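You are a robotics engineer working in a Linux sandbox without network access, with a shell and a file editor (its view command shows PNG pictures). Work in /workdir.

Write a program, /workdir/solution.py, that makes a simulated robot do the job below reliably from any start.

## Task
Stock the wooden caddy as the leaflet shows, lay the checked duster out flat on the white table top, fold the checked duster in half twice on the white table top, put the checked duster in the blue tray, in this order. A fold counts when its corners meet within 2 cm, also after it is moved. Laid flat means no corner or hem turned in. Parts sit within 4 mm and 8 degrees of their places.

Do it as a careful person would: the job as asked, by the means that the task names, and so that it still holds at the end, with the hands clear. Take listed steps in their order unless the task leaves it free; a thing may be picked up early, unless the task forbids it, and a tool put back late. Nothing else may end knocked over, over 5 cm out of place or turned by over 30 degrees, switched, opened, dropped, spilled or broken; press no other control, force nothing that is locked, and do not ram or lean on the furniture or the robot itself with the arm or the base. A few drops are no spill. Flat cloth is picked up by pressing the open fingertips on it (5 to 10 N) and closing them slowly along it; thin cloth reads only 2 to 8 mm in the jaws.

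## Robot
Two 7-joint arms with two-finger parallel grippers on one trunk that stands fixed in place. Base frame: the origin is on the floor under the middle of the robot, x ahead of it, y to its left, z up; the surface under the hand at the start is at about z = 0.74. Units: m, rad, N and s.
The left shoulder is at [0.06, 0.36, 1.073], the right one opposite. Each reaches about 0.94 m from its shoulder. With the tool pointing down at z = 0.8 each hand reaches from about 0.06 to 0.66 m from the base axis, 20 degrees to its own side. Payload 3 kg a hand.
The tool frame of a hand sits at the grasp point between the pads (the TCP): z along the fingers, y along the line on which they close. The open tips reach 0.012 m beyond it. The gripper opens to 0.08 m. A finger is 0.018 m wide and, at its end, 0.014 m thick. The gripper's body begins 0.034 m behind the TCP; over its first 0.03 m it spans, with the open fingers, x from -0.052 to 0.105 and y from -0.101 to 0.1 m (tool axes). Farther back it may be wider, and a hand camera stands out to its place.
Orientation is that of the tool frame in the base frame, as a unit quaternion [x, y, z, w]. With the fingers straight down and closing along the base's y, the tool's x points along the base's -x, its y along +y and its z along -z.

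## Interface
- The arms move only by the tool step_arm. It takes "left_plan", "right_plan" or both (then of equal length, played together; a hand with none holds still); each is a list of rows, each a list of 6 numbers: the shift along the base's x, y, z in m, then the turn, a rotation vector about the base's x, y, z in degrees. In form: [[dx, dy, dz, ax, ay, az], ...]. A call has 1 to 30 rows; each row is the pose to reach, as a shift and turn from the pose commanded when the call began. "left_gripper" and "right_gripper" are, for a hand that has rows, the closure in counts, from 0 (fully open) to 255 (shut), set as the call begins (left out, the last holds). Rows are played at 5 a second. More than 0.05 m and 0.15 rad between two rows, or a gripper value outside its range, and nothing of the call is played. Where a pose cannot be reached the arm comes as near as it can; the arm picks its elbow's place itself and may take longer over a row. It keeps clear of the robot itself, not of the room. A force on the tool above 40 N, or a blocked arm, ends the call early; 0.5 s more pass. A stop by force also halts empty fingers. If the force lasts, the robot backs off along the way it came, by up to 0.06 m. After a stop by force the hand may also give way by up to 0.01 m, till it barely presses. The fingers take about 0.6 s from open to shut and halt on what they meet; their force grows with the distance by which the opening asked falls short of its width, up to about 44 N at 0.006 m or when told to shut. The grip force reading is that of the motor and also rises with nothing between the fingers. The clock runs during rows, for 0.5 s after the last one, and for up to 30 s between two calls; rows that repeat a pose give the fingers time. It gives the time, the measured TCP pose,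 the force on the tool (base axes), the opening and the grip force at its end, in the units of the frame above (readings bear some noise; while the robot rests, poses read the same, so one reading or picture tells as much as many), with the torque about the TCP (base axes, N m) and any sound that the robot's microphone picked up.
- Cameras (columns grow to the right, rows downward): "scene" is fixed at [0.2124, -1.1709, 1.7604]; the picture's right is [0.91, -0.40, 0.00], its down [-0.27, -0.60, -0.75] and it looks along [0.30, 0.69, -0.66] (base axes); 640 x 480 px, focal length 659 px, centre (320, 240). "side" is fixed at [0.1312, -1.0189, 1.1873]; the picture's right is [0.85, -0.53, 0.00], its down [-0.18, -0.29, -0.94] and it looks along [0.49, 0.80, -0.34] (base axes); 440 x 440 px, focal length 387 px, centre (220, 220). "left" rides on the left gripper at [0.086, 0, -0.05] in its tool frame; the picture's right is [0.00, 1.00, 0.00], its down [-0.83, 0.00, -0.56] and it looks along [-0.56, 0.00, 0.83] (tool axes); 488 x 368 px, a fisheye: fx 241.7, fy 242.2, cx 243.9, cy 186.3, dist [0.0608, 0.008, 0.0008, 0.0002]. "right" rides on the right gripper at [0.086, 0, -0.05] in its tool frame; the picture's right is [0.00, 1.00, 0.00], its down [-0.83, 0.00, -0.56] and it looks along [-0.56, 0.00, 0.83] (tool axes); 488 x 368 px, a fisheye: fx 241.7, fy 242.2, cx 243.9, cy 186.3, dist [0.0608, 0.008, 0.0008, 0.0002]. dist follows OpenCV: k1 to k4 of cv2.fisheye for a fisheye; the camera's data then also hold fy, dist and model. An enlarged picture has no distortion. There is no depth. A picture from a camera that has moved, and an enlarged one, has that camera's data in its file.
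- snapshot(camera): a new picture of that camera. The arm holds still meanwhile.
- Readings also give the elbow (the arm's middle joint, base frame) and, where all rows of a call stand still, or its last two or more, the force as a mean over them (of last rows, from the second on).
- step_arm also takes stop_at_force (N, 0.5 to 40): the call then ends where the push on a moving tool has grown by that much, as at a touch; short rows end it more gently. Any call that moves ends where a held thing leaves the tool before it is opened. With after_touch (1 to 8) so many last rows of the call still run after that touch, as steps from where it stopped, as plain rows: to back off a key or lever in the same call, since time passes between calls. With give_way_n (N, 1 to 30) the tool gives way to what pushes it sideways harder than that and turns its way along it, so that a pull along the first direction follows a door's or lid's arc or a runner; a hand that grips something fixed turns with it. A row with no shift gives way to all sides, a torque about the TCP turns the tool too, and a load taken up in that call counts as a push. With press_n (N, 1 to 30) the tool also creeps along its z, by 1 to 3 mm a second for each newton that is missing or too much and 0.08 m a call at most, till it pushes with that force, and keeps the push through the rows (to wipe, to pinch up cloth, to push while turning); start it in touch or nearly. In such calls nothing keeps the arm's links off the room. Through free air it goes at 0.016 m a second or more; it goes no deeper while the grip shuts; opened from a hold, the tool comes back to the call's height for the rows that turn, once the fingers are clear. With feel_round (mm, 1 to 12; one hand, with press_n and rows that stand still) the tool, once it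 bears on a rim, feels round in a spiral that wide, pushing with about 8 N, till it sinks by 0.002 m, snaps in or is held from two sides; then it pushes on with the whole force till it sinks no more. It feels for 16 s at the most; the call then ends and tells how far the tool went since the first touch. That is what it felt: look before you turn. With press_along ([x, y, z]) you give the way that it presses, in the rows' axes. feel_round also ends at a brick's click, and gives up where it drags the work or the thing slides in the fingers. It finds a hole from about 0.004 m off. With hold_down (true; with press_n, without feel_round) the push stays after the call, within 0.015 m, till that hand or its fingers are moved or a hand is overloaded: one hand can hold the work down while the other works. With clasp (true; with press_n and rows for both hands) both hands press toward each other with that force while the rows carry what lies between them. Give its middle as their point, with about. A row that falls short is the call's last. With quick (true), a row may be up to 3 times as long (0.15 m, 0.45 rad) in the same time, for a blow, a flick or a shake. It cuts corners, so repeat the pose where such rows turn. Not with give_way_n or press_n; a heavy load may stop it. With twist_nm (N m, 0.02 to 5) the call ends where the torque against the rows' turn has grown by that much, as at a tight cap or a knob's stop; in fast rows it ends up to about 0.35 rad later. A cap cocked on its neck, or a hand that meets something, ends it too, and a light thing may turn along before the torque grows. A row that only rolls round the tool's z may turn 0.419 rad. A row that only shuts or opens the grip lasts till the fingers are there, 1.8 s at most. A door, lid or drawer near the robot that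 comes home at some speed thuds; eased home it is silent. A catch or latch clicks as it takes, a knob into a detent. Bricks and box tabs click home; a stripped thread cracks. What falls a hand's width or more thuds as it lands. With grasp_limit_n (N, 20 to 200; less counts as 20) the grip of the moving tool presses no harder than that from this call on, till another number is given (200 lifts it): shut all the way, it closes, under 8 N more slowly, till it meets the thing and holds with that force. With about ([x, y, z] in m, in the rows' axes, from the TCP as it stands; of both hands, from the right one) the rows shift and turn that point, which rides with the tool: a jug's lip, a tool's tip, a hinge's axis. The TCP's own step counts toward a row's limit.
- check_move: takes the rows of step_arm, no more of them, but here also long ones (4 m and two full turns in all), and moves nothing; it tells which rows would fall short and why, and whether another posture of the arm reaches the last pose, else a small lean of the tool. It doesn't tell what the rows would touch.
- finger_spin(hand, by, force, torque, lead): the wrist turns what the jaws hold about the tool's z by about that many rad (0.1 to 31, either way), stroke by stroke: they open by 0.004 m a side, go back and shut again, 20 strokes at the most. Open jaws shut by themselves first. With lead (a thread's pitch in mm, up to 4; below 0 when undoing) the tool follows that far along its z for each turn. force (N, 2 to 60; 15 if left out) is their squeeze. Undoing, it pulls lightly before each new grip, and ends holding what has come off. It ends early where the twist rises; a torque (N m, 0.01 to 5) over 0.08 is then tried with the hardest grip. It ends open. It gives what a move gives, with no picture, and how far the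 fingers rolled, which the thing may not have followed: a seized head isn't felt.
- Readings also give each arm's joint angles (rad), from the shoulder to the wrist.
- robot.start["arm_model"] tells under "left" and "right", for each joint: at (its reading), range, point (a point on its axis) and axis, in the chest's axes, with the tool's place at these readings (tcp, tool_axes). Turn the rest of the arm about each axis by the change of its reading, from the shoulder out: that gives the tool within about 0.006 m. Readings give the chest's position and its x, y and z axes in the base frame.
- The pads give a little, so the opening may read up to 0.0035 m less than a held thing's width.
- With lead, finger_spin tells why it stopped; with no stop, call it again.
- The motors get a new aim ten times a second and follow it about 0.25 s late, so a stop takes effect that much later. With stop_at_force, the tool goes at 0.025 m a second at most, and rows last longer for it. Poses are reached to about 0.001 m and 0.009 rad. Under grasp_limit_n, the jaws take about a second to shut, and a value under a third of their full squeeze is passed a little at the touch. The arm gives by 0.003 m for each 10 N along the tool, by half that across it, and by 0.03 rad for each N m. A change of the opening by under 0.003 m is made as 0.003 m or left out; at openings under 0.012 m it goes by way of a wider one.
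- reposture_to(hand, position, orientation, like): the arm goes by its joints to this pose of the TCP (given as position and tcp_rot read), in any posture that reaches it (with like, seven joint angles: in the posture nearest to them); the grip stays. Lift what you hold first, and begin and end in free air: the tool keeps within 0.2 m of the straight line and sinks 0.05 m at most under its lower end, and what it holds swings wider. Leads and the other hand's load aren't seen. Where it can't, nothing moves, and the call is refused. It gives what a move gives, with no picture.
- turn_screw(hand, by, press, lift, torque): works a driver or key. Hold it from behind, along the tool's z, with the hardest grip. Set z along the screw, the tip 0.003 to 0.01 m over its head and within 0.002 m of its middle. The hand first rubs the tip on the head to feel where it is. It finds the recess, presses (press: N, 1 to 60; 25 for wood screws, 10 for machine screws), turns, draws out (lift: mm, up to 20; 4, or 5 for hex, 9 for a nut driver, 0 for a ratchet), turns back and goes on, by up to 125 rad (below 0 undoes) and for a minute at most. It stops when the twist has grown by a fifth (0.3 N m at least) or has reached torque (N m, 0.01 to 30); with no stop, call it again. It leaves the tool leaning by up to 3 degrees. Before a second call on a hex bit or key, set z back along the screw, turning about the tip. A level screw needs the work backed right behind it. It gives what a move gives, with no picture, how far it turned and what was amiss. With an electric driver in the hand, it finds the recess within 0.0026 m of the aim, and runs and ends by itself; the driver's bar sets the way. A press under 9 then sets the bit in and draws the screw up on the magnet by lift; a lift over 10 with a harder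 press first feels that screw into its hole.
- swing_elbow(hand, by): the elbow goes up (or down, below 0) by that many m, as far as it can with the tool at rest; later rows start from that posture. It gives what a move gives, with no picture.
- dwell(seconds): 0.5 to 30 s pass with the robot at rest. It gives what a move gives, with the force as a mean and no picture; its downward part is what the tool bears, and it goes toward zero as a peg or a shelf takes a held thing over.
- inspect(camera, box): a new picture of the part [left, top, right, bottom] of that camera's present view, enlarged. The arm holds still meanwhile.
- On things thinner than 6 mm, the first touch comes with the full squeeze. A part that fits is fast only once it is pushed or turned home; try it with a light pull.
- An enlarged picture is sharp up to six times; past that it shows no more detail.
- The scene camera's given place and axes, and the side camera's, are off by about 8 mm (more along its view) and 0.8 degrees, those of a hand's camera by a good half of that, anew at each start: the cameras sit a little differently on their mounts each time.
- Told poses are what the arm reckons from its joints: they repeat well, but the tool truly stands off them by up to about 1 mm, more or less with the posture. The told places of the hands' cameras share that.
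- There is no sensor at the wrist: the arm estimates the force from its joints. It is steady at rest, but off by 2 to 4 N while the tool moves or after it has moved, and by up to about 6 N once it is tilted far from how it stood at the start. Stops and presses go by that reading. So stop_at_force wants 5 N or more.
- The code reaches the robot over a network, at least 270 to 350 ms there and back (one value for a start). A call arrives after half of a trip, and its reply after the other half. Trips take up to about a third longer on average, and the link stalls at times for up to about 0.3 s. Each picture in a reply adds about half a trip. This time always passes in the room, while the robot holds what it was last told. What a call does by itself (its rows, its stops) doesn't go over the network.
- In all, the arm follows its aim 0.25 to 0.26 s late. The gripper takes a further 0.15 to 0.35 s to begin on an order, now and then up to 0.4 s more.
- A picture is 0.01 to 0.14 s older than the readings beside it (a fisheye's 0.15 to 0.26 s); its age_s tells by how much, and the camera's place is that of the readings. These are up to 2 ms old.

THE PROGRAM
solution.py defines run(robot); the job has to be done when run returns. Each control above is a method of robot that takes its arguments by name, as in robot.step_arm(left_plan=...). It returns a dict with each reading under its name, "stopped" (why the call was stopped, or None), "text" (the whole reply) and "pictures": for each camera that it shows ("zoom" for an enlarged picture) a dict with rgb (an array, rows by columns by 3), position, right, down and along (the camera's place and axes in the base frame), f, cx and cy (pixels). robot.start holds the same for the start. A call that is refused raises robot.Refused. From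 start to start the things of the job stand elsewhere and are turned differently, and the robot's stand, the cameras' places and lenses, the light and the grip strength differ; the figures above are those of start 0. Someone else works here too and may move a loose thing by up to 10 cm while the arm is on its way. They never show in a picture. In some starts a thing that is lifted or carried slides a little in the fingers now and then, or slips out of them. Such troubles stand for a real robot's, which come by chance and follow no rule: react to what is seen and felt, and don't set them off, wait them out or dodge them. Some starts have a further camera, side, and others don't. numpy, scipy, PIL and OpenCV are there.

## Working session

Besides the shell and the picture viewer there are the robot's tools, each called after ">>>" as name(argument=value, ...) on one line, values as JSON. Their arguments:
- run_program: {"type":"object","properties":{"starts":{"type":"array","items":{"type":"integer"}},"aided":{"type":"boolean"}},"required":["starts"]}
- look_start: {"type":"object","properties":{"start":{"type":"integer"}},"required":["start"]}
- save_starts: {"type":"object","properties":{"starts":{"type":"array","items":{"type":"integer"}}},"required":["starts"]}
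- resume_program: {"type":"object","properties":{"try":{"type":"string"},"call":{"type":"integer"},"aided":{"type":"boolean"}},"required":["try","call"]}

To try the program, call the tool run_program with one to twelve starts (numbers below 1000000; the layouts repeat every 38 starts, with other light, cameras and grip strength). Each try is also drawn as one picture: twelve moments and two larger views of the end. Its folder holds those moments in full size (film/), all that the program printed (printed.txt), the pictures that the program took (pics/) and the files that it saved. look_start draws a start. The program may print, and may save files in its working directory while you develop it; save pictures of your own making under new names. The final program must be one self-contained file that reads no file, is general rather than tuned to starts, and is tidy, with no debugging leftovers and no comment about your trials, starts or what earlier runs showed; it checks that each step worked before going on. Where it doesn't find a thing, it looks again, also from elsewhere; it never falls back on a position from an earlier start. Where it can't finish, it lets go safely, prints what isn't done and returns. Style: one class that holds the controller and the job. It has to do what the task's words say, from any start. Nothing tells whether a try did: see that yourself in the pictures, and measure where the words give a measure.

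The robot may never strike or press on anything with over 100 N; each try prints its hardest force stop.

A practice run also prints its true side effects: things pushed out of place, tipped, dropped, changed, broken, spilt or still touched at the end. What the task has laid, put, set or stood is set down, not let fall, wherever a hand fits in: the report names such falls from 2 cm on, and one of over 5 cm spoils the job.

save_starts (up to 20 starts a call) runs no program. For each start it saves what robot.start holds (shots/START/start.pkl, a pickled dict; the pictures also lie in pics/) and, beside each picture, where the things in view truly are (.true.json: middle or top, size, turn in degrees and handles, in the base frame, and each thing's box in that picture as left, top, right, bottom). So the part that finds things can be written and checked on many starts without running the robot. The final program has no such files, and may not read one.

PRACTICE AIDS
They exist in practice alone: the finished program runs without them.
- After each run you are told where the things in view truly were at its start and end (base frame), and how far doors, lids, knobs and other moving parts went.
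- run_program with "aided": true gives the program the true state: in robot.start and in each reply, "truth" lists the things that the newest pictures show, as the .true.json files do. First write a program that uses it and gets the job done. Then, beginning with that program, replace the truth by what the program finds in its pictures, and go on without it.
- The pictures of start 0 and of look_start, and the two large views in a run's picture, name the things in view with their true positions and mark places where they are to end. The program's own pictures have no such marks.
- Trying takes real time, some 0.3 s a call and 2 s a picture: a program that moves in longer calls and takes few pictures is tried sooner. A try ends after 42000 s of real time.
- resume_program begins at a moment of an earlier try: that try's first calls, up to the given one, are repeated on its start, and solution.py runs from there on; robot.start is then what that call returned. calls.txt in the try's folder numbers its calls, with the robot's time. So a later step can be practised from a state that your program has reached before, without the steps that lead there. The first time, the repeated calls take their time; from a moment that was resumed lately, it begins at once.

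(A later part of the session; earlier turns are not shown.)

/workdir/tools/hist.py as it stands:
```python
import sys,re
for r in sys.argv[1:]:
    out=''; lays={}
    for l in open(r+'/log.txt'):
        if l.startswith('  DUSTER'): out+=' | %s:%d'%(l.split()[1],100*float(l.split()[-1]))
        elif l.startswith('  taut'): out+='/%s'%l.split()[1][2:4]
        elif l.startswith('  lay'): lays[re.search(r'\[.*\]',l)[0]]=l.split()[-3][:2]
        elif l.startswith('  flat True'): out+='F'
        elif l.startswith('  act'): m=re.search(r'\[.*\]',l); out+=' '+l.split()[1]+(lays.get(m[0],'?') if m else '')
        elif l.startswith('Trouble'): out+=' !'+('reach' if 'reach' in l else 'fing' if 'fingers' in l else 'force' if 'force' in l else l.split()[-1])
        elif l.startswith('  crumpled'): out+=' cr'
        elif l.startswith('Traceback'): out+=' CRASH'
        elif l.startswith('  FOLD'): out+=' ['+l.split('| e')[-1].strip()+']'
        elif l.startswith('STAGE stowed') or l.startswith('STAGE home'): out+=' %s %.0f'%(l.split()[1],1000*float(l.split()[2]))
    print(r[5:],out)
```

>>> run_program(starts=[232,235,240,241,242,243,245,247,249,250,252,255], aided=true)

```text
start 232: the program ran to its end; ended at 1255 s after 583 calls; force stops 0; side effects: none; picture: runs/107_start232/film.png
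truly, at the start (base frame, m): wooden caddy middle [0.71, 0.28, 0.78], turned -77.0 degrees; white sleeving spool middle [0.646, 0.46, 0.762], turned -78.0 degrees; red sleeving spool middle [0.581, 0.238, 0.762], turned 105.0 degrees; yellow sleeving spool middle [0.466, 0.167, 0.762], turned -119.0 degrees; green sleeving spool middle [0.636, 0.05, 0.762], turned 36.0 degrees; blue terminal pot middle [0.454, 0.331, 0.764], turned -94.0 degrees; red terminal pot middle [0.431, 0.261, 0.764], turned -105.0 degrees; yellow terminal pot middle [0.672, 0.54, 0.764], turned 45.0 degrees; amber tape roll middle [0.461, 0.46, 0.749], turned 32.0 degrees; amber tape roll middle [0.54, 0.341, 0.749], turned -106.0 degrees; amber tape roll middle [0.499, 0.553, 0.749], turned 45.0 degrees; checked duster middle [0.678, -0.125, 0.765], its own corners [[0.548, -0.074, 0.741], [0.634, -0.126, 0.741], [0.799, -0.21, 0.741], [0.631, -0.151, 0.779]], 19% lying open; white table top top [0.77, -0.078, 0.74], turned -88.0 degrees; tray top [0.744, -0.513, 0.744], turned -90.0 degrees
truly, at the end (base frame, m): wooden caddy middle [0.712, 0.279, 0.78], turned -77.0 degrees; white sleeving spool middle [0.727, 0.377, 0.78], turned -88.0 degrees; red sleeving spool middle [0.74, 0.317, 0.78], turned 114.0 degrees; yellow sleeving spool middle [0.754, 0.257, 0.78], turned -109.0 degrees; green sleeving spool middle [0.767, 0.195, 0.78], turned 156.0 degrees; blue terminal pot middle [0.664, 0.364, 0.77], turned -94.0 degrees; red terminal pot middle [0.676, 0.308, 0.77], turned -94.0 degrees; yellow terminal pot middle [0.689, 0.254, 0.77], turned -75.0 degrees; amber tape roll middle [0.7, 0.186, 0.786], turned 3.0 degrees; amber tape roll middle [0.7, 0.185, 0.767], turned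 -120.0 degrees; amber tape roll middle [0.701, 0.185, 0.805], turned 5.0 degrees; checked duster middle [0.743, -0.513, 0.748], its own corners [[0.668, -0.614, 0.749], [0.661, -0.603, 0.745], [0.673, -0.616, 0.748], [0.672, -0.614, 0.751]], 26% lying open; white table top top [0.77, -0.078, 0.74], turned -88.0 degrees; tray top [0.744, -0.516, 0.744], turned -91.0 degrees

start 235: the program ran to its end; ended at 1053 s after 499 calls; force stops 0; side effects: none; picture: runs/107_start235/film.png
truly, at the start (base frame, m): wooden caddy middle [0.658, 0.233, 0.78], turned -88.0 degrees; white sleeving spool middle [0.446, 0.36, 0.762], turned -26.0 degrees; red sleeving spool middle [0.519, 0.507, 0.762], turned -55.0 degrees; yellow sleeving spool middle [0.618, 0.416, 0.762], turned -67.0 degrees; green sleeving spool middle [0.533, 0.19, 0.762], turned -51.0 degrees; blue terminal pot middle [0.461, -0.034, 0.764], turned -15.0 degrees; red terminal pot middle [0.422, 0.135, 0.764], turned 44.0 degrees; yellow terminal pot middle [0.766, 0.27, 0.764], turned 89.0 degrees; amber tape roll middle [0.43, 0.451, 0.749], turned -128.0 degrees; amber tape roll middle [0.43, 0.243, 0.749], turned -121.0 degrees; amber tape roll middle [0.622, 0.499, 0.749], turned 105.0 degrees; checked duster middle [0.657, -0.17, 0.767], its own corners [[0.571, -0.063, 0.747], [0.622, -0.144, 0.741], [0.764, -0.259, 0.741], [0.597, -0.243, 0.741]], 19% lying open; white table top top [0.709, -0.137, 0.74], turned -92.0 degrees; tray top [0.552, -0.502, 0.744], turned -106.0 degrees; caddy leaflet middle [0.936, 0.277, 0.873], turned -93.0 degrees
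truly, at the end (base frame, m): wooden caddy middle [0.658, 0.234, 0.78], turned -88.0 degrees; white sleeving spool middle [0.69, 0.328, 0.78], turned -26.0 degrees; red sleeving spool middle [0.692, 0.267, 0.78], turned 166.0 degrees; yellow sleeving spool middle [0.695, 0.206, 0.78], turned -147.0 degrees; green sleeving spool middle [0.697, 0.143, 0.78], turned -49.0 degrees; blue terminal pot middle [0.626, 0.325, 0.77], turned 15.0 degrees; red terminal pot middle [0.629, 0.27, 0.77], turned -16.0 degrees; yellow terminal pot middle [0.632, 0.214, 0.77], turned 159.0 degrees; amber tape roll middle [0.631, 0.146, 0.786], turned -148.0 degrees; amber tape roll middle [0.631, 0.146, 0.767], turned -121.0 degrees; amber tape roll middle [0.631, 0.145, 0.805], turned 65.0 degrees; checked duster middle [0.556, -0.494, 0.75], its own corners [[0.455, -0.578, 0.746], [0.447, -0.564, 0.745], [0.454, -0.565, 0.748], [0.619, -0.492, 0.745]], 26% lying open; white table top top [0.709, -0.137, 0.74], turned -92.0 degrees; tray top [0.554, -0.5, 0.744], turned -106.0 degrees; blue tray middle [0.554, -0.5, 0.757], turned -106.0 degrees

start 240: the program ran to its end; ended at 1009 s after 470 calls; force stops 1, the hardest at 50 N; side effects: none; picture: runs/107_start240/film.png
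truly, at the start (base frame, m): wooden caddy middle [0.767, 0.23, 0.78], turned -104.0 degrees; white sleeving spool middle [0.499, 0.384, 0.762], turned -33.0 degrees; red sleeving spool middle [0.717, 0.442, 0.762], turned 6.0 degrees; yellow sleeving spool middle [0.477, 0.208, 0.762], turned 16.0 degrees; green sleeving spool middle [0.616, 0.497, 0.762], turned -114.0 degrees; blue terminal pot middle [0.562, 0.027, 0.764], turned -33.0 degrees; red terminal pot middle [0.526, 0.455, 0.764], turned 131.0 degrees; yellow terminal pot middle [0.619, 0.402, 0.764], turned 2.0 degrees; amber tape roll middle [0.746, 0.535, 0.749], turned 144.0 degrees; amber tape roll middle [0.574, 0.16, 0.749], turned -85.0 degrees; amber tape roll middle [0.842, 0.466, 0.749], turned -166.0 degrees; checked duster middle [0.664, -0.113, 0.77], its own corners [[0.561, -0.05, 0.755], [0.65, -0.121, 0.741], [0.772, -0.17, 0.741], [0.61, -0.109, 0.789]], 18% lying open; white table top top [0.724, -0.112, 0.74], turned -98.0 degrees; tray top [0.536, -0.368, 0.744], turned -91.0 degrees; blue tray middle [0.536, -0.368, 0.757], turned -91.0 degrees
truly, at the end (base frame, m): wooden caddy middle [0.768, 0.228, 0.78], turned -104.0 degrees; white sleeving spool middle [0.825, 0.31, 0.78], turned -42.0 degrees; red sleeving spool middle [0.81, 0.25, 0.78], turned -14.0 degrees; yellow sleeving spool middle [0.795, 0.189, 0.78], turned 47.0 degrees; green sleeving spool middle [0.78, 0.129, 0.78], turned -124.0 degrees; blue terminal pot middle [0.763, 0.325, 0.77], turned -63.0 degrees; red terminal pot middle [0.75, 0.271, 0.77], turned 121.0 degrees; yellow terminal pot middle [0.736, 0.216, 0.77], turned -27.0 degrees; amber tape roll middle [0.716, 0.149, 0.805], turned 104.0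 degrees; amber tape roll middle [0.716, 0.151, 0.767], turned -85.0 degrees; amber tape roll middle [0.714, 0.149, 0.786], turned 127.0 degrees; checked duster middle [0.539, -0.373, 0.748], its own corners [[0.466, -0.473, 0.756], [0.463, -0.469, 0.745], [0.461, -0.468, 0.746], [0.464, -0.47, 0.748]], 26% lying open; white table top top [0.724, -0.112, 0.74], turned -98.0 degrees; tray top [0.538, -0.37, 0.744], turned -90.0 degrees; blue tray middle [0.538, -0.37, 0.757], turned -90.0 degrees

start 241: the program ran to its end; ended at 1811 s after 737 calls; force stops 0; side effects: none; picture: runs/107_start241/film.png
truly, at the start (base frame, m): wooden caddy middle [0.644, 0.473, 0.78], turned -74.0 degrees; white sleeving spool middle [0.292, 0.634, 0.762], turned -161.0 degrees; red sleeving spool middle [0.39, 0.636, 0.762], turned 111.0 degrees; yellow sleeving spool middle [0.422, 0.396, 0.762], turned 154.0 degrees; green sleeving spool middle [0.52, 0.305, 0.762], turned 84.0 degrees; blue terminal pot middle [0.595, 0.221, 0.764], turned 136.0 degrees; red terminal pot middle [0.451, 0.275, 0.764], turned -29.0 degrees; yellow terminal pot middle [0.609, 0.688, 0.764], turned -33.0 degrees; amber tape roll middle [0.33, 0.561, 0.749], turned -108.0 degrees; amber tape roll middle [0.473, 0.497, 0.749], turned -100.0 degrees; amber tape roll middle [0.484, 0.652, 0.749], turned -109.0 degrees; checked duster middle [0.613, 0.029, 0.768], its own corners [[0.49, 0.073, 0.747], [0.59, 0.033, 0.741], [0.707, 0.033, 0.741], [0.603, 0.004, 0.802]], 15% lying open; white table top top [0.726, 0.092, 0.74], turned -77.0 degrees; tray top [0.788, -0.288, 0.744], turned -76.0 degrees; caddy leaflet middle [0.823, 0.569, 0.873], turned -76.0 degrees
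truly, at the end (base frame, m): wooden caddy middle [0.649, 0.469, 0.78], turned -77.0 degrees; white sleeving spool middle [0.664, 0.566, 0.78], turned 176.0 degrees; red sleeving spool middle [0.676, 0.506, 0.78], turned -22.0 degrees; yellow sleeving spool middle [0.689, 0.447, 0.78], turned -130.0 degrees; green sleeving spool middle [0.703, 0.386, 0.78], turned 80.0 degrees; blue terminal pot middle [0.601, 0.553, 0.77], turned 165.0 degrees; red terminal pot middle [0.613, 0.498, 0.77], turned -9.0 degrees; yellow terminal pot middle [0.625, 0.444, 0.77], turned -132.0 degrees; amber tape roll middle [0.636, 0.376, 0.786], turned -138.0 degrees; amber tape roll middle [0.636, 0.376, 0.767], turned -120.0 degrees; amber tape roll middle [0.638, 0.375, 0.805], turned -149.0 degrees; checked duster middle [0.537, -0.008, 0.735], its own corners [[0.426, -0.203, 0.681], [0.371, 0.099, 0.671], [0.687, 0.2, 0.741], [0.77, -0.103, 0.741]], 85% lying open; white table top top [0.726, 0.092, 0.74], turned -77.0 degrees; tray top [0.703, -0.47, 0.744], turned -77.0 degrees

start 242: the program ran to its end; ended at 1961 s after 848 calls; force stops 0; side effects: none; picture: runs/107_start242/film.png
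truly, at the start (base frame, m): wooden caddy middle [0.781, 0.224, 0.78], turned -101.0 degrees; white sleeving spool middle [0.574, 0.294, 0.762], turned -117.0 degrees; red sleeving spool middle [0.468, 0.152, 0.762], turned 75.0 degrees; yellow sleeving spool middle [0.578, 0.055, 0.762], turned 77.0 degrees; green sleeving spool middle [0.53, 0.412, 0.762], turned -64.0 degrees; blue terminal pot middle [0.558, 0.143, 0.764], turned -159.0 degrees; red terminal pot middle [0.531, -0.019, 0.764], turned -60.0 degrees; yellow terminal pot middle [0.878, 0.414, 0.764], turned -123.0 degrees; amber tape roll middle [0.605, 0.484, 0.749], turned 124.0 degrees; amber tape roll middle [0.661, 0.338, 0.749], turned -13.0 degrees; amber tape roll middle [0.769, 0.417, 0.749], turned 35.0 degrees; checked duster middle [0.631, -0.223, 0.764], its own corners [[0.521, -0.155, 0.747], [0.616, -0.206, 0.741], [0.76, -0.275, 0.744], [0.588, -0.316, 0.741]], 20% lying open; white table top top [0.693, -0.188, 0.74], turned -103.0 degrees; tray top [0.563, -0.63, 0.744], turned -94.0 degrees; caddy leaflet middle [0.977, 0.154, 0.873], turned -100.0 degrees
truly, at the end (base frame, m): wooden caddy middle [0.783, 0.224, 0.78], turned -101.0 degrees; white sleeving spool middle [0.835, 0.309, 0.78], turned -117.0 degrees; red sleeving spool middle [0.824, 0.248, 0.78], turned 140.0 degrees; yellow sleeving spool middle [0.812, 0.187, 0.78], turned 167.0 degrees; green sleeving spool middle [0.8, 0.126, 0.78], turned -105.0 degrees; blue terminal pot middle [0.773, 0.32, 0.77], turned 139.0 degrees; red terminal pot middle [0.762, 0.265, 0.77], turned -40.0 degrees; yellow terminal pot middle [0.752, 0.21, 0.77], turned 157.0 degrees; amber tape roll middle [0.734, 0.142, 0.805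], turned 14.0 degrees; amber tape roll middle [0.734, 0.142, 0.767], turned -23.0 degrees; amber tape roll middle [0.735, 0.143, 0.786], turned -60.0 degrees; checked duster middle [0.613, -0.071, 0.743], its own corners [[0.415, -0.238, 0.741], [0.715, -0.295, 0.743], [0.764, 0.04, 0.741], [0.509, 0.158, 0.741]], 89% lying open; white table top top [0.693, -0.188, 0.74], turned -103.0 degrees; tray top [0.424, -0.674, 0.744], turned -104.0 degrees

start 243: the program ran to its end; ended at 1132 s after 527 calls; force stops 0; side effects: none; picture: runs/107_start243/film.png
truly, at the start (base frame, m): wooden caddy middle [0.777, 0.278, 0.78], turned -88.0 degrees; white sleeving spool middle [0.548, 0.418, 0.762], turned -81.0 degrees; red sleeving spool middle [0.787, 0.451, 0.762], turned 175.0 degrees; yellow sleeving spool middle [0.55, 0.18, 0.762], turned -99.0 degrees; green sleeving spool middle [0.62, 0.136, 0.762], turned 66.0 degrees; blue terminal pot middle [0.607, 0.061, 0.764], turned -100.0 degrees; red terminal pot middle [0.65, 0.507, 0.764], turned 156.0 degrees; yellow terminal pot middle [0.855, 0.548, 0.764], turned 161.0 degrees; amber tape roll middle [0.544, 0.496, 0.749], turned -112.0 degrees; amber tape roll middle [0.55, 0.593, 0.749], turned 39.0 degrees; amber tape roll middle [0.662, 0.588, 0.749], turned -119.0 degrees; checked duster middle [0.746, -0.091, 0.768], its own corners [[0.636, -0.023, 0.744], [0.735, -0.093, 0.741], [0.855, -0.147, 0.741], [0.706, -0.149, 0.741]], 16% lying open; white table top top [0.798, -0.04, 0.74], turned -93.0 degrees; tray top [0.672, -0.352, 0.744], turned -92.0 degrees; blue tray middle [0.672, -0.352, 0.757], turned -92.0 degrees
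truly, at the end (base frame, m): wooden caddy middle [0.778, 0.278, 0.78], turned -88.0 degrees; white sleeving spool middle [0.811, 0.372, 0.78], turned -92.0 degrees; red sleeving spool middle [0.813, 0.311, 0.78], turned 164.0 degrees; yellow sleeving spool middle [0.815, 0.248, 0.78], turned -139.0 degrees; green sleeving spool middle [0.818, 0.187, 0.78], turned 77.0 degrees; blue terminal pot middle [0.747, 0.369, 0.77], turned -80.0 degrees; red terminal pot middle [0.749, 0.313, 0.77], turned 56.0 degrees; yellow terminal pot middle [0.75, 0.259, 0.77], turned 119.0 degrees; amber tape roll middle [0.75, 0.189, 0.767], turned -142.0 degrees; amber tape roll middle [0.75, 0.19, 0.805], turned -1.0 degrees; amber tape roll middle [0.75, 0.189, 0.786], turned -159.0 degrees; checked duster middle [0.674, -0.351, 0.748], its own corners [[0.598, -0.448, 0.752], [0.597, -0.446, 0.745], [0.594, -0.447, 0.746], [0.59, -0.445, 0.749]], 27% lying open; white table top top [0.798, -0.04, 0.74], turned -93.0 degrees; tray top [0.673, -0.35, 0.744], turned -91.0 degrees

start 245: the program ran to its end; ended at 1103 s after 521 calls; force stops 0; side effects: none; picture: runs/107_start245/film.png
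truly, at the start (base frame, m): wooden caddy middle [0.697, 0.322, 0.78], turned -75.0 degrees; white sleeving spool middle [0.536, 0.16, 0.762], turned -108.0 degrees; red sleeving spool middle [0.419, 0.481, 0.762], turned -75.0 degrees; yellow sleeving spool middle [0.538, 0.421, 0.762], turned 108.0 degrees; green sleeving spool middle [0.484, 0.279, 0.762], turned 148.0 degrees; blue terminal pot middle [0.582, 0.065, 0.764], turned -82.0 degrees; red terminal pot middle [0.541, 0.518, 0.764], turned 95.0 degrees; yellow terminal pot middle [0.739, 0.512, 0.764], turned 54.0 degrees; amber tape roll middle [0.446, 0.154, 0.749], turned 91.0 degrees; amber tape roll middle [0.379, 0.239, 0.749], turned -118.0 degrees; amber tape roll middle [0.635, 0.513, 0.749], turned -126.0 degrees; checked duster middle [0.59, -0.043, 0.768], its own corners [[0.465, -0.028, 0.741], [0.558, -0.05, 0.741], [0.713, -0.076, 0.742], [0.533, -0.078, 0.761]], 16% lying open; white table top top [0.746, -0.03, 0.74], turned -85.0 degrees; tray top [0.726, -0.383, 0.744], turned -104.0 degrees
truly, at the end (base frame, m): wooden caddy middle [0.699, 0.323, 0.78], turned -76.0 degrees; white sleeving spool middle [0.712, 0.422, 0.78], turned -78.0 degrees; red sleeving spool middle [0.727, 0.363, 0.78], turned -95.0 degrees; yellow sleeving spool middle [0.742, 0.302, 0.78], turned 158.0 degrees; green sleeving spool middle [0.756, 0.242, 0.78], turned 148.0 degrees; blue terminal pot middle [0.65, 0.406, 0.77], turned 177.0 degrees; red terminal pot middle [0.663, 0.353, 0.77], turned 85.0 degrees; yellow terminal pot middle [0.676, 0.299, 0.77], turned 34.0 degrees; amber tape roll middle [0.69, 0.231, 0.767], turned 111.0 degrees; amber tape roll middle [0.69, 0.231, 0.786],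 turned -108.0 degrees; amber tape roll middle [0.69, 0.231, 0.805], turned -156.0 degrees; checked duster middle [0.731, -0.389, 0.75], its own corners [[0.64, -0.469, 0.746], [0.637, -0.464, 0.757], [0.628, -0.464, 0.747], [0.641, -0.469, 0.748]], 26% lying open; white table top top [0.746, -0.03, 0.74], turned -85.0 degrees; tray top [0.728, -0.384, 0.744], turned -104.0 degrees

start 247: the program ran to its end; ended at 285 s after 163 calls; force stops 0; side effects: none; picture: runs/107_start247/film.png
truly, at the start (base frame, m): wooden caddy middle [0.649, 0.294, 0.78], turned -70.0 degrees; white sleeving spool middle [0.325, 0.57, 0.762], turned -113.0 degrees; red sleeving spool middle [0.481, 0.516, 0.762], turned -131.0 degrees; yellow sleeving spool middle [0.523, 0.145, 0.762], turned 12.0 degrees; green sleeving spool middle [0.37, 0.363, 0.762], turned -136.0 degrees; blue terminal pot middle [0.622, 0.49, 0.764], turned -106.0 degrees; red terminal pot middle [0.503, 0.038, 0.764], turned 35.0 degrees; yellow terminal pot middle [0.709, 0.566, 0.764], turned -168.0 degrees; amber tape roll middle [0.399, 0.476, 0.749], turned -63.0 degrees; amber tape roll middle [0.483, 0.401, 0.749], turned 34.0 degrees; amber tape roll middle [0.58, 0.612, 0.749], turned 24.0 degrees; checked duster middle [0.697, 0.031, 0.766], its own corners [[0.566, 0.029, 0.752], [0.695, 0.033, 0.741], [0.796, 0.018, 0.741], [0.636, -0.039, 0.746]], 17% lying open; white table top top [0.752, 0.035, 0.74], turned -78.0 degrees; tray top [0.757, -0.388, 0.744], turned -60.0 degrees
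truly, at the end (base frame, m): wooden caddy middle [0.649, 0.292, 0.78], turned -72.0 degrees; white sleeving spool middle [0.654, 0.39, 0.78], turned -4.0 degrees; red sleeving spool middle [0.673, 0.331, 0.78], turned -152.0 degrees; yellow sleeving spool middle [0.692, 0.273, 0.78], turned 87.0 degrees; green sleeving spool middle [0.711, 0.215, 0.78], turned -138.0 degrees; blue terminal pot middle [0.676, 0.679, 0.758], turned 73.0 degrees; red terminal pot middle [0.61, 0.317, 0.77], turned 45.0 degrees; yellow terminal pot middle [0.629, 0.266, 0.77], turned 136.0 degrees; amber tape roll middle [0.399, 0.476, 0.749], turned -63.0 degrees; amber tape roll middle [0.483, 0.401, 0.749], turned 34.0 degrees; amber tape roll middle [0.58, 0.612, 0.749], turned 24.0 degrees; checked duster middle [0.697, 0.031, 0.766], its own corners [[0.566, 0.029, 0.752], [0.695, 0.033, 0.741], [0.796, 0.018, 0.741], [0.636, -0.039, 0.746]], 17% lying open; white table top top [0.752, 0.035, 0.74], turned -78.0 degrees; tray top [0.757, -0.388, 0.744], turned -60.0 degrees; caddy leaflet middle [0.875, 0.518, 0.873], turned -78.0 degrees

start 249: the program ran to its end; ended at 2330 s after 1035 calls; force stops 0; side effects: none; picture: runs/107_start249/film.png
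truly, at the start (base frame, m): wooden caddy middle [0.695, 0.33, 0.78], turned 84.0 degrees; white sleeving spool middle [0.477, 0.39, 0.762], turned -118.0 degrees; red sleeving spool middle [0.714, 0.501, 0.762], turned -87.0 degrees; yellow sleeving spool middle [0.486, 0.148, 0.762], turned 51.0 degrees; green sleeving spool middle [0.605, 0.6, 0.762], turned -114.0 degrees; blue terminal pot middle [0.511, 0.268, 0.764], turned -28.0 degrees; red terminal pot middle [0.576, 0.328, 0.764], turned -178.0 degrees; yellow terminal pot middle [0.684, 0.598, 0.764], turned 148.0 degrees; amber tape roll middle [0.505, 0.606, 0.749], turned 68.0 degrees; amber tape roll middle [0.576, 0.474, 0.749], turned -96.0 degrees; amber tape roll middle [0.489, 0.483, 0.749], turned -113.0 degrees; checked duster middle [0.625, -0.117, 0.766], its own corners [[0.573, -0.009, 0.746], [0.63, -0.099, 0.741], [0.699, -0.173, 0.741], [0.544, -0.129, 0.741]], 18% lying open; white table top top [0.744, -0.028, 0.74], turned -93.0 degrees; tray top [0.694, -0.379, 0.744], turned -115.0 degrees
truly, at the end (base frame, m): wooden caddy middle [0.696, 0.332, 0.78], turned 84.0 degrees; white sleeving spool middle [0.651, 0.244, 0.78], turned -136.0 degrees; red sleeving spool middle [0.658, 0.305, 0.78], turned -107.0 degrees; yellow sleeving spool middle [0.664, 0.367, 0.78], turned 82.0 degrees; green sleeving spool middle [0.671, 0.428, 0.78], turned -133.0 degrees; blue terminal pot middle [0.714, 0.236, 0.77], turned -108.0 degrees; red terminal pot middle [0.72, 0.292, 0.77], turned 172.0 degrees; yellow terminal pot middle [0.726, 0.348, 0.77], turned 169.0 degrees; amber tape roll middle [0.737, 0.416, 0.805], turned 38.0 degrees; amber tape roll middle [0.736, 0.416, 0.767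], turned -106.0 degrees; amber tape roll middle [0.736, 0.417, 0.786], turned -123.0 degrees; checked duster middle [0.694, -0.381, 0.749], its own corners [[0.573, -0.429, 0.748], [0.601, -0.418, 0.746], [0.586, -0.433, 0.745], [0.586, -0.441, 0.759]], 27% lying open; white table top top [0.744, -0.028, 0.74], turned -93.0 degrees; tray top [0.692, -0.379, 0.744], turned -115.0 degrees

start 250: the program ran to its end; ended at 943 s after 457 calls; force stops 0; side effects: none; picture: runs/107_start250/film.png
truly, at the start (base frame, m): wooden caddy middle [0.819, 0.299, 0.78], turned -91.0 degrees; white sleeving spool middle [0.533, 0.357, 0.762], turned 161.0 degrees; red sleeving spool middle [0.636, 0.471, 0.762], turned -45.0 degrees; yellow sleeving spool middle [0.513, 0.031, 0.762], turned -21.0 degrees; green sleeving spool middle [0.647, 0.308, 0.762], turned 133.0 degrees; blue terminal pot middle [0.626, 0.239, 0.764], turned -56.0 degrees; red terminal pot middle [0.558, 0.283, 0.764], turned -86.0 degrees; yellow terminal pot middle [0.549, 0.558, 0.764], turned -88.0 degrees; amber tape roll middle [0.534, 0.458, 0.749], turned -122.0 degrees; amber tape roll middle [0.716, 0.55, 0.749], turned -1.0 degrees; amber tape roll middle [0.843, 0.496, 0.749], turned -134.0 degrees; checked duster middle [0.755, -0.139, 0.759], its own corners [[0.58, -0.146, 0.741], [0.741, -0.104, 0.741], [0.847, -0.116, 0.741], [0.726, -0.223, 0.749]], 27% lying open; white table top top [0.768, -0.101, 0.74], turned -96.0 degrees; tray top [0.613, -0.493, 0.744], turned -78.0 degrees
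truly, at the end (base frame, m): wooden caddy middle [0.819, 0.3, 0.78], turned -91.0 degrees; white sleeving spool middle [0.856, 0.393, 0.78], turned -168.0 degrees; red sleeving spool middle [0.855, 0.331, 0.78], turned -55.0 degrees; yellow sleeving spool middle [0.854, 0.269, 0.78], turned -21.0 degrees; green sleeving spool middle [0.852, 0.207, 0.78], turned 133.0 degrees; blue terminal pot middle [0.794, 0.394, 0.77], turned -136.0 degrees; red terminal pot middle [0.792, 0.338, 0.77], turned -5.0 degrees; yellow terminal pot middle [0.791, 0.282, 0.77], turned -55.0 degrees; amber tape roll middle [0.786, 0.214, 0.767], turned -142.0 degrees; amber tape roll middle [0.785, 0.214, 0.805], turned -31.0 degrees; amber tape roll middle [0.786, 0.213, 0.786], turned -154.0 degrees; checked duster middle [0.617, -0.496, 0.748], its own corners [[0.56, -0.609, 0.751], [0.561, -0.606, 0.748], [0.566, -0.607, 0.748], [0.562, -0.603, 0.752]], 26% lying open; white table top top [0.768, -0.101, 0.74], turned -96.0 degrees; tray top [0.61, -0.496, 0.744], turned -77.0 degrees; blue tray middle [0.61, -0.496, 0.757], turned -77.0 degrees

start 252: the program ran to its end; ended at 1223 s after 600 calls; force stops 0; side effects: none; picture: runs/107_start252/film.png
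truly, at the start (base frame, m): wooden caddy middle [0.745, 0.238, 0.78], turned -104.0 degrees; white sleeving spool middle [0.6, 0.47, 0.762], turned -107.0 degrees; red sleeving spool middle [0.593, 0.397, 0.762], turned 97.0 degrees; yellow sleeving spool middle [0.497, 0.114, 0.762], turned -103.0 degrees; green sleeving spool middle [0.46, 0.035, 0.762], turned 131.0 degrees; blue terminal pot middle [0.507, 0.504, 0.764], turned 47.0 degrees; red terminal pot middle [0.538, 0.04, 0.764], turned -47.0 degrees; yellow terminal pot middle [0.776, 0.442, 0.764], turned -95.0 degrees; amber tape roll middle [0.479, 0.389, 0.749], turned 1.0 degrees; amber tape roll middle [0.604, 0.292, 0.749], turned -124.0 degrees; amber tape roll middle [0.705, 0.432, 0.749], turned -95.0 degrees; checked duster middle [0.607, -0.167, 0.765], its own corners [[0.497, -0.13, 0.753], [0.585, -0.153, 0.741], [0.707, -0.253, 0.742], [0.524, -0.167, 0.749]], 22% lying open; white table top top [0.66, -0.17, 0.74], turned -101.0 degrees; tray top [0.58, -0.446, 0.744], turned -89.0 degrees; blue tray middle [0.58, -0.446, 0.757], turned -89.0 degrees
truly, at the end (base frame, m): wooden caddy middle [0.746, 0.237, 0.78], turned -104.0 degrees; white sleeving spool middle [0.803, 0.319, 0.78], turned -127.0 degrees; red sleeving spool middle [0.789, 0.258, 0.78], turned 88.0 degrees; yellow sleeving spool middle [0.774, 0.199, 0.78], turned -143.0 degrees; green sleeving spool middle [0.758, 0.139, 0.78], turned 132.0 degrees; blue terminal pot middle [0.741, 0.333, 0.77], turned -93.0 degrees; red terminal pot middle [0.728, 0.279, 0.77], turned -37.0 degrees; yellow terminal pot middle [0.714, 0.225, 0.77], turned 145.0 degrees; amber tape roll middle [0.694, 0.158, 0.786], turned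 -8.0 degrees; amber tape roll middle [0.696, 0.159, 0.767], turned -129.0 degrees; amber tape roll middle [0.695, 0.158, 0.805], turned -145.0 degrees; checked duster middle [0.522, -0.085, 0.741], its own corners [[0.29, -0.207, 0.741], [0.35, 0.102, 0.748], [0.752, 0.028, 0.741], [0.699, -0.274, 0.741]], 99% lying open; white table top top [0.66, -0.17, 0.74], turned -101.0 degrees; tray top [0.58, -0.445, 0.744], turned -89.0 degrees; blue tray middle [0.58, -0.445, 0.757], turned -89.0 degrees

start 255: the program ran to its end; ended at 1195 s after 535 calls; force stops 0; side effects: none; picture: runs/107_start255/film.png
truly, at the start (base frame, m): wooden caddy middle [0.587, 0.651, 0.78], turned -92.0 degrees; white sleeving spool middle [0.384, 0.587, 0.762], turned -143.0 degrees; red sleeving spool middle [0.547, 0.884, 0.762], turned 137.0 degrees; yellow sleeving spool middle [0.56, 0.394, 0.762], turned -38.0 degrees; green sleeving spool middle [0.41, 0.507, 0.762], turned 175.0 degrees; blue terminal pot middle [0.469, 0.359, 0.764], turned -94.0 degrees; red terminal pot middle [0.333, 0.43, 0.764], turned 128.0 degrees; yellow terminal pot middle [0.636, 0.851, 0.764], turned 167.0 degrees; amber tape roll middle [0.351, 0.684, 0.749], turned 53.0 degrees; amber tape roll middle [0.439, 0.669, 0.749], turned -78.0 degrees; amber tape roll middle [0.373, 0.782, 0.749], turned -77.0 degrees; checked duster middle [0.618, 0.264, 0.769], its own corners [[0.507, 0.339, 0.745], [0.609, 0.275, 0.741], [0.702, 0.214, 0.741], [0.583, 0.271, 0.807]], 15% lying open; white table top top [0.713, 0.261, 0.74], turned -78.0 degrees; tray top [0.76, -0.067, 0.744], turned -99.0 degrees; blue tray middle [0.76, -0.067, 0.757], turned -99.0 degrees
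truly, at the end (base frame, m): wooden caddy middle [0.587, 0.651, 0.78], turned -91.0 degrees; white sleeving spool middle [0.626, 0.743, 0.78], turned -153.0 degrees; red sleeving spool middle [0.624, 0.681, 0.78], turned 167.0 degrees; yellow sleeving spool middle [0.622, 0.62, 0.78], turned -48.0 degrees; green sleeving spool middle [0.621, 0.557, 0.78], turned 145.0 degrees; blue terminal pot middle [0.562, 0.744, 0.77], turned -73.0 degrees; red terminal pot middle [0.56, 0.688, 0.77], turned 128.0 degrees; yellow terminal pot middle [0.559, 0.632, 0.77], turned 157.0 degrees; amber tape roll middle [0.554, 0.563, 0.786], turned 43.0 degrees; amber tape roll middle [0.555, 0.563, 0.767], turned -89.0 degrees; amber tape roll middle [0.554, 0.563, 0.805], turned -107.0 degrees; checked duster middle [0.765, -0.071, 0.748], its own corners [[0.672, -0.157, 0.748], [0.672, -0.156, 0.746], [0.676, -0.152, 0.745], [0.685, -0.162, 0.752]], 26% lying open; white table top top [0.713, 0.261, 0.74], turned -78.0 degrees; tray top [0.762, -0.064, 0.744], turned -99.0 degrees
```

```bash
cd /workdir; python3 tools/hist.py runs/107*; grep -h "STAGE stock FAILED\|Error" runs/107*/log.txt; cat /tmp/f60.txt /tmp/f61.txt | sort -n
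```

```text
107_start232  !one !one | 1:19 H1.0on/34 | 2:27 H0.6in/30 | 3:50 H1.5in/16 | 4:42 H1.2in/36 | 5:48 H2.0in !fing | 6:49 H2.7in !bare/25 | 7:83 W2.9ou/24 | 8:84 sl | 9:99F | 10:99 | 11:97 | 12:51 | 13:51 | 14:26 | 15:26 | 16:27 | 17:26 | 18:26 | 19:26 | 20:26 | 21:26 stowed 17 home 18
107_start235  !fing | 1:19 tr | 2:38 H1.1in/19 | 3:60 H3.0in/34 | 4:90 W3.0ou/34 | 5:84 sl | 6:100F | 7:100 | 8:100 | 9:100 | 10:51 | 11:51 !missed | 12:50 | 13:50 | 14:26 | 15:26 | 16:26 | 17:26 | 18:25 stowed 186 home 186
107_start240  !one !one | 1:18 tr | 2:39 H0.9in/44 | 3:55 H1.4in/24 | 4:78 W2.8ou/23 | 5:88 sl | 6:100F | 7:100 | 8:100 | 9:51 | 10:51 | 11:26 | 12:26 | 13:26 | 14:26 | 15:26 stowed 12 home 12
107_start241  | 1:15 tr | 2:37 H1.0in !fing | 3:37 H0.9in/16 | 4:42 H1.3in/36 | 5:43 H1.5in/17 | 6:63 H1.9in/32 | 7:74 H2.1in/16 | 8:80 W2.2ou/21 | 9:62 sl | 10:72 H2.1in/17 | 11:82 H2.2in/16 | 12:84 H2.6in/16 | 13:83 H2.5in/16 | 14:83 H2.1in/16 | 15:83 W2.6ou !fing | 16:80 H2.2in/17 | 17:84 H2.7in/16 | 18:82 H2.8in/16 | 19:85 W2.3ou !fing | 20:82 W2.9ou/27 | 21:63 H1.1in/34 | 22:83 W1.9ou !fing | 23:69 H1.3in/41 | 24:51 H1.8in/22 | 25:47 H1.3in/39 | 26:44 H1.0in/25 | 27:82 W2.9ou/24 | 28:85
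107_start242  !fing !one !one | 1:20 tr | 2:41 H1.0in/27 | 3:71 W3.1ou/35 | 4:80 sl | 5:100F | 6:100 | 7:98 | 8:99 | 9:51 | 10:51 | 11:51 | 12:26 | 13:26 | 14:26 | 15:26 | 16:26 | 17:25 | 18:25 | 19:25 !belong | 20:26 tr | 21:17 H1.9in !fing | 22:18 tr | 23:18 tr | 24:34 H0.7in/33 !reach | 25:44 H2.5in !fing | 26:18 tr | 27:20 tr | 28:40 H1.8in/19 | 29:35 H1.5in/45 !reach | 30:26 H1.4in !bare/44 | 31:38 H1.4in/31 | 32:65 H2.6in/26 | 33:86 W3.6ou/22 | 34:77 H2.2in/25 | 35:89
107_start243  !fing | 1:16 tr | 2:34 H1.2in/38 | 3:47 H2.0on !fing | 4:47 H1.3in/20 | 5:69 H2.8in/24 | 6:92 W2.8ou/25 | 7:87 sl | 8:100F | 9:100 | 10:99 | 11:51 | 12:51 | 13:51 | 14:26 | 15:26 | 16:26 | 17:27 | 18:27 | 19:27 | 20:26 stowed 9 home 9
107_start245  | 1:16 H1.2in/32 | 2:43 H1.0in/30 | 3:54 H2.6in/23 | 4:79 H2.2in/16 | 5:83 H2.2in/17 | 6:84 W2.3ou/27 | 7:78 sl | 8:100F | 9:100 | 10:100 | 11:99 | 12:51 | 13:51 | 14:25 | 15:25 | 16:26 | 17:26 | 18:26 !missed | 19:27 | 20:26 stowed 14 home 14
107_start247  !one !one
107_start249  | 1:18 tr | 2:42 H1.1in/31 | 3:94 W3.1ou/36 | 4:77 sl | 5:100F | 6:100 | 7:99 | 8:51 | 9:51 | 10:51 | 11:26 | 12:26 | 13:26 | 14:26 | 15:26 !missed | 16:27 | 17:27 !missed | 18:26 !missed !taken | 19:26 tr | 20:21 tr | 21:25 tr | 22:24 H0.9in !bare !fing | 23:24 tr !bare | 24:27 H0.8in !bare/30 | 25:37 H1.3in/17 | 26:68 H2.6in/35 | 27:89 W3.1ou/35 | 28:86 sl | 29:99 W3.9ou/35 | 30:83 sl | 31:98 W3.7ou/35 | 32:82 sl | 33:99 W3.4ou/35 | 34:83 sl | 35:100 W3.5ou/35 | 36:82 sl | 37:99 W3.7ou/35 | 38:83 sl | 39:100F | 40:100 | 41:100 | 42:100 | 43:51 | 44:51 | 45:50 | 46:26 | 47:26 | 48:27 | 49:27 | 50:27 !missed | 51:27 | 52:27 | 53:27 stowed 31 home 30
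107_start250  !one | 1:27 H1.1in/29 | 2:76 W3.0ou/34 | 3:82 sl | 4:100F | 5:100 | 6:100 | 7:51 | 8:52 | 9:51 | 10:26 | 11:26 | 12:26 | 13:26 | 14:26 | 15:26 stowed 9 home 7
107_start252  !fing | 1:22 tr | 2:41 H1.3in !bare/35 | 3:76 W3.1ou/35 | 4:77 sl | 5:100F | 6:100 | 7:99 | 8:100 !way | 9:100 sl | 10:100F | 11:100 | 12:99 !way | 13:99 sl | 14:100F | 15:100 | 16:99 !way | 17:99 sl | 18:100F | 19:100 | 20:98 !way | 21:98 sl | 22:100F | 23:100 | 24:99 !way | 25:99 sl | 26:100F | 27:100 | 28:99 !way CRASH
107_start255  | 1:15 tr | 2:38 H1.3in/37 | 3:60 H2.0in/16 | 4:75 W2.3ou !fing | 5:74 W2.3ou/27 | 6:63 sl | 7:88 W4.1ou/36 | 8:84 sl | 9:100F | 10:100 | 11:98 | 12:98 | 13:51 | 14:51 | 15:51 | 16:26 | 17:26 | 18:26 | 19:26 | 20:26 | 21:26 stowed 16 home 16
STAGE stock FAILED the blue pot: no hand can get at it
    raise RuntimeError("it would not stay folded")
RuntimeError: it would not stay folded
0 . . . . X . . . . .
1 . . . . X . . . . .
2 X . X . X . . . . .
3 . . . . . . . . . .
4 . . . . X . . . . .
5 . . . . . . X . . .
6 . . X . . . . . . .
7 . . . . X . . . . .
8 . . . . X . . . . .
9 X . X . . . X . . .
11 . . . . X . . . . .
12 . . . . . . . . . .
13 . . . X X . . . . .
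14 . . . . X . . . . .
15 . . . . . . . . . .
16 . . X . X X . . . .
17 . . . . . . . . . .
18 . . . X X . . . . .
19 . . . X X . . . . .
20 . . . . . . . . . .
21 X . . . . X . . . .
22 . . . . . . . . . .
23 . . . . . . . . . .
24 . . . . X . X . . .
25 . . . . . . X . . .
26 . . . . . . . . . .
27 . . . . . . . . . .
28 . . . . . . . . . .
29 . . . . . . . . . .
30 . . . . X . X . . .
31 . . . . X . . . . X
32 . . . . . X . . . .
33 . . . . . X . . . .
34 . . . . . . . . . .
35 . . . . X . . . . .
36 . . X . . . . . . .
37 . X X . . . . . . .
```

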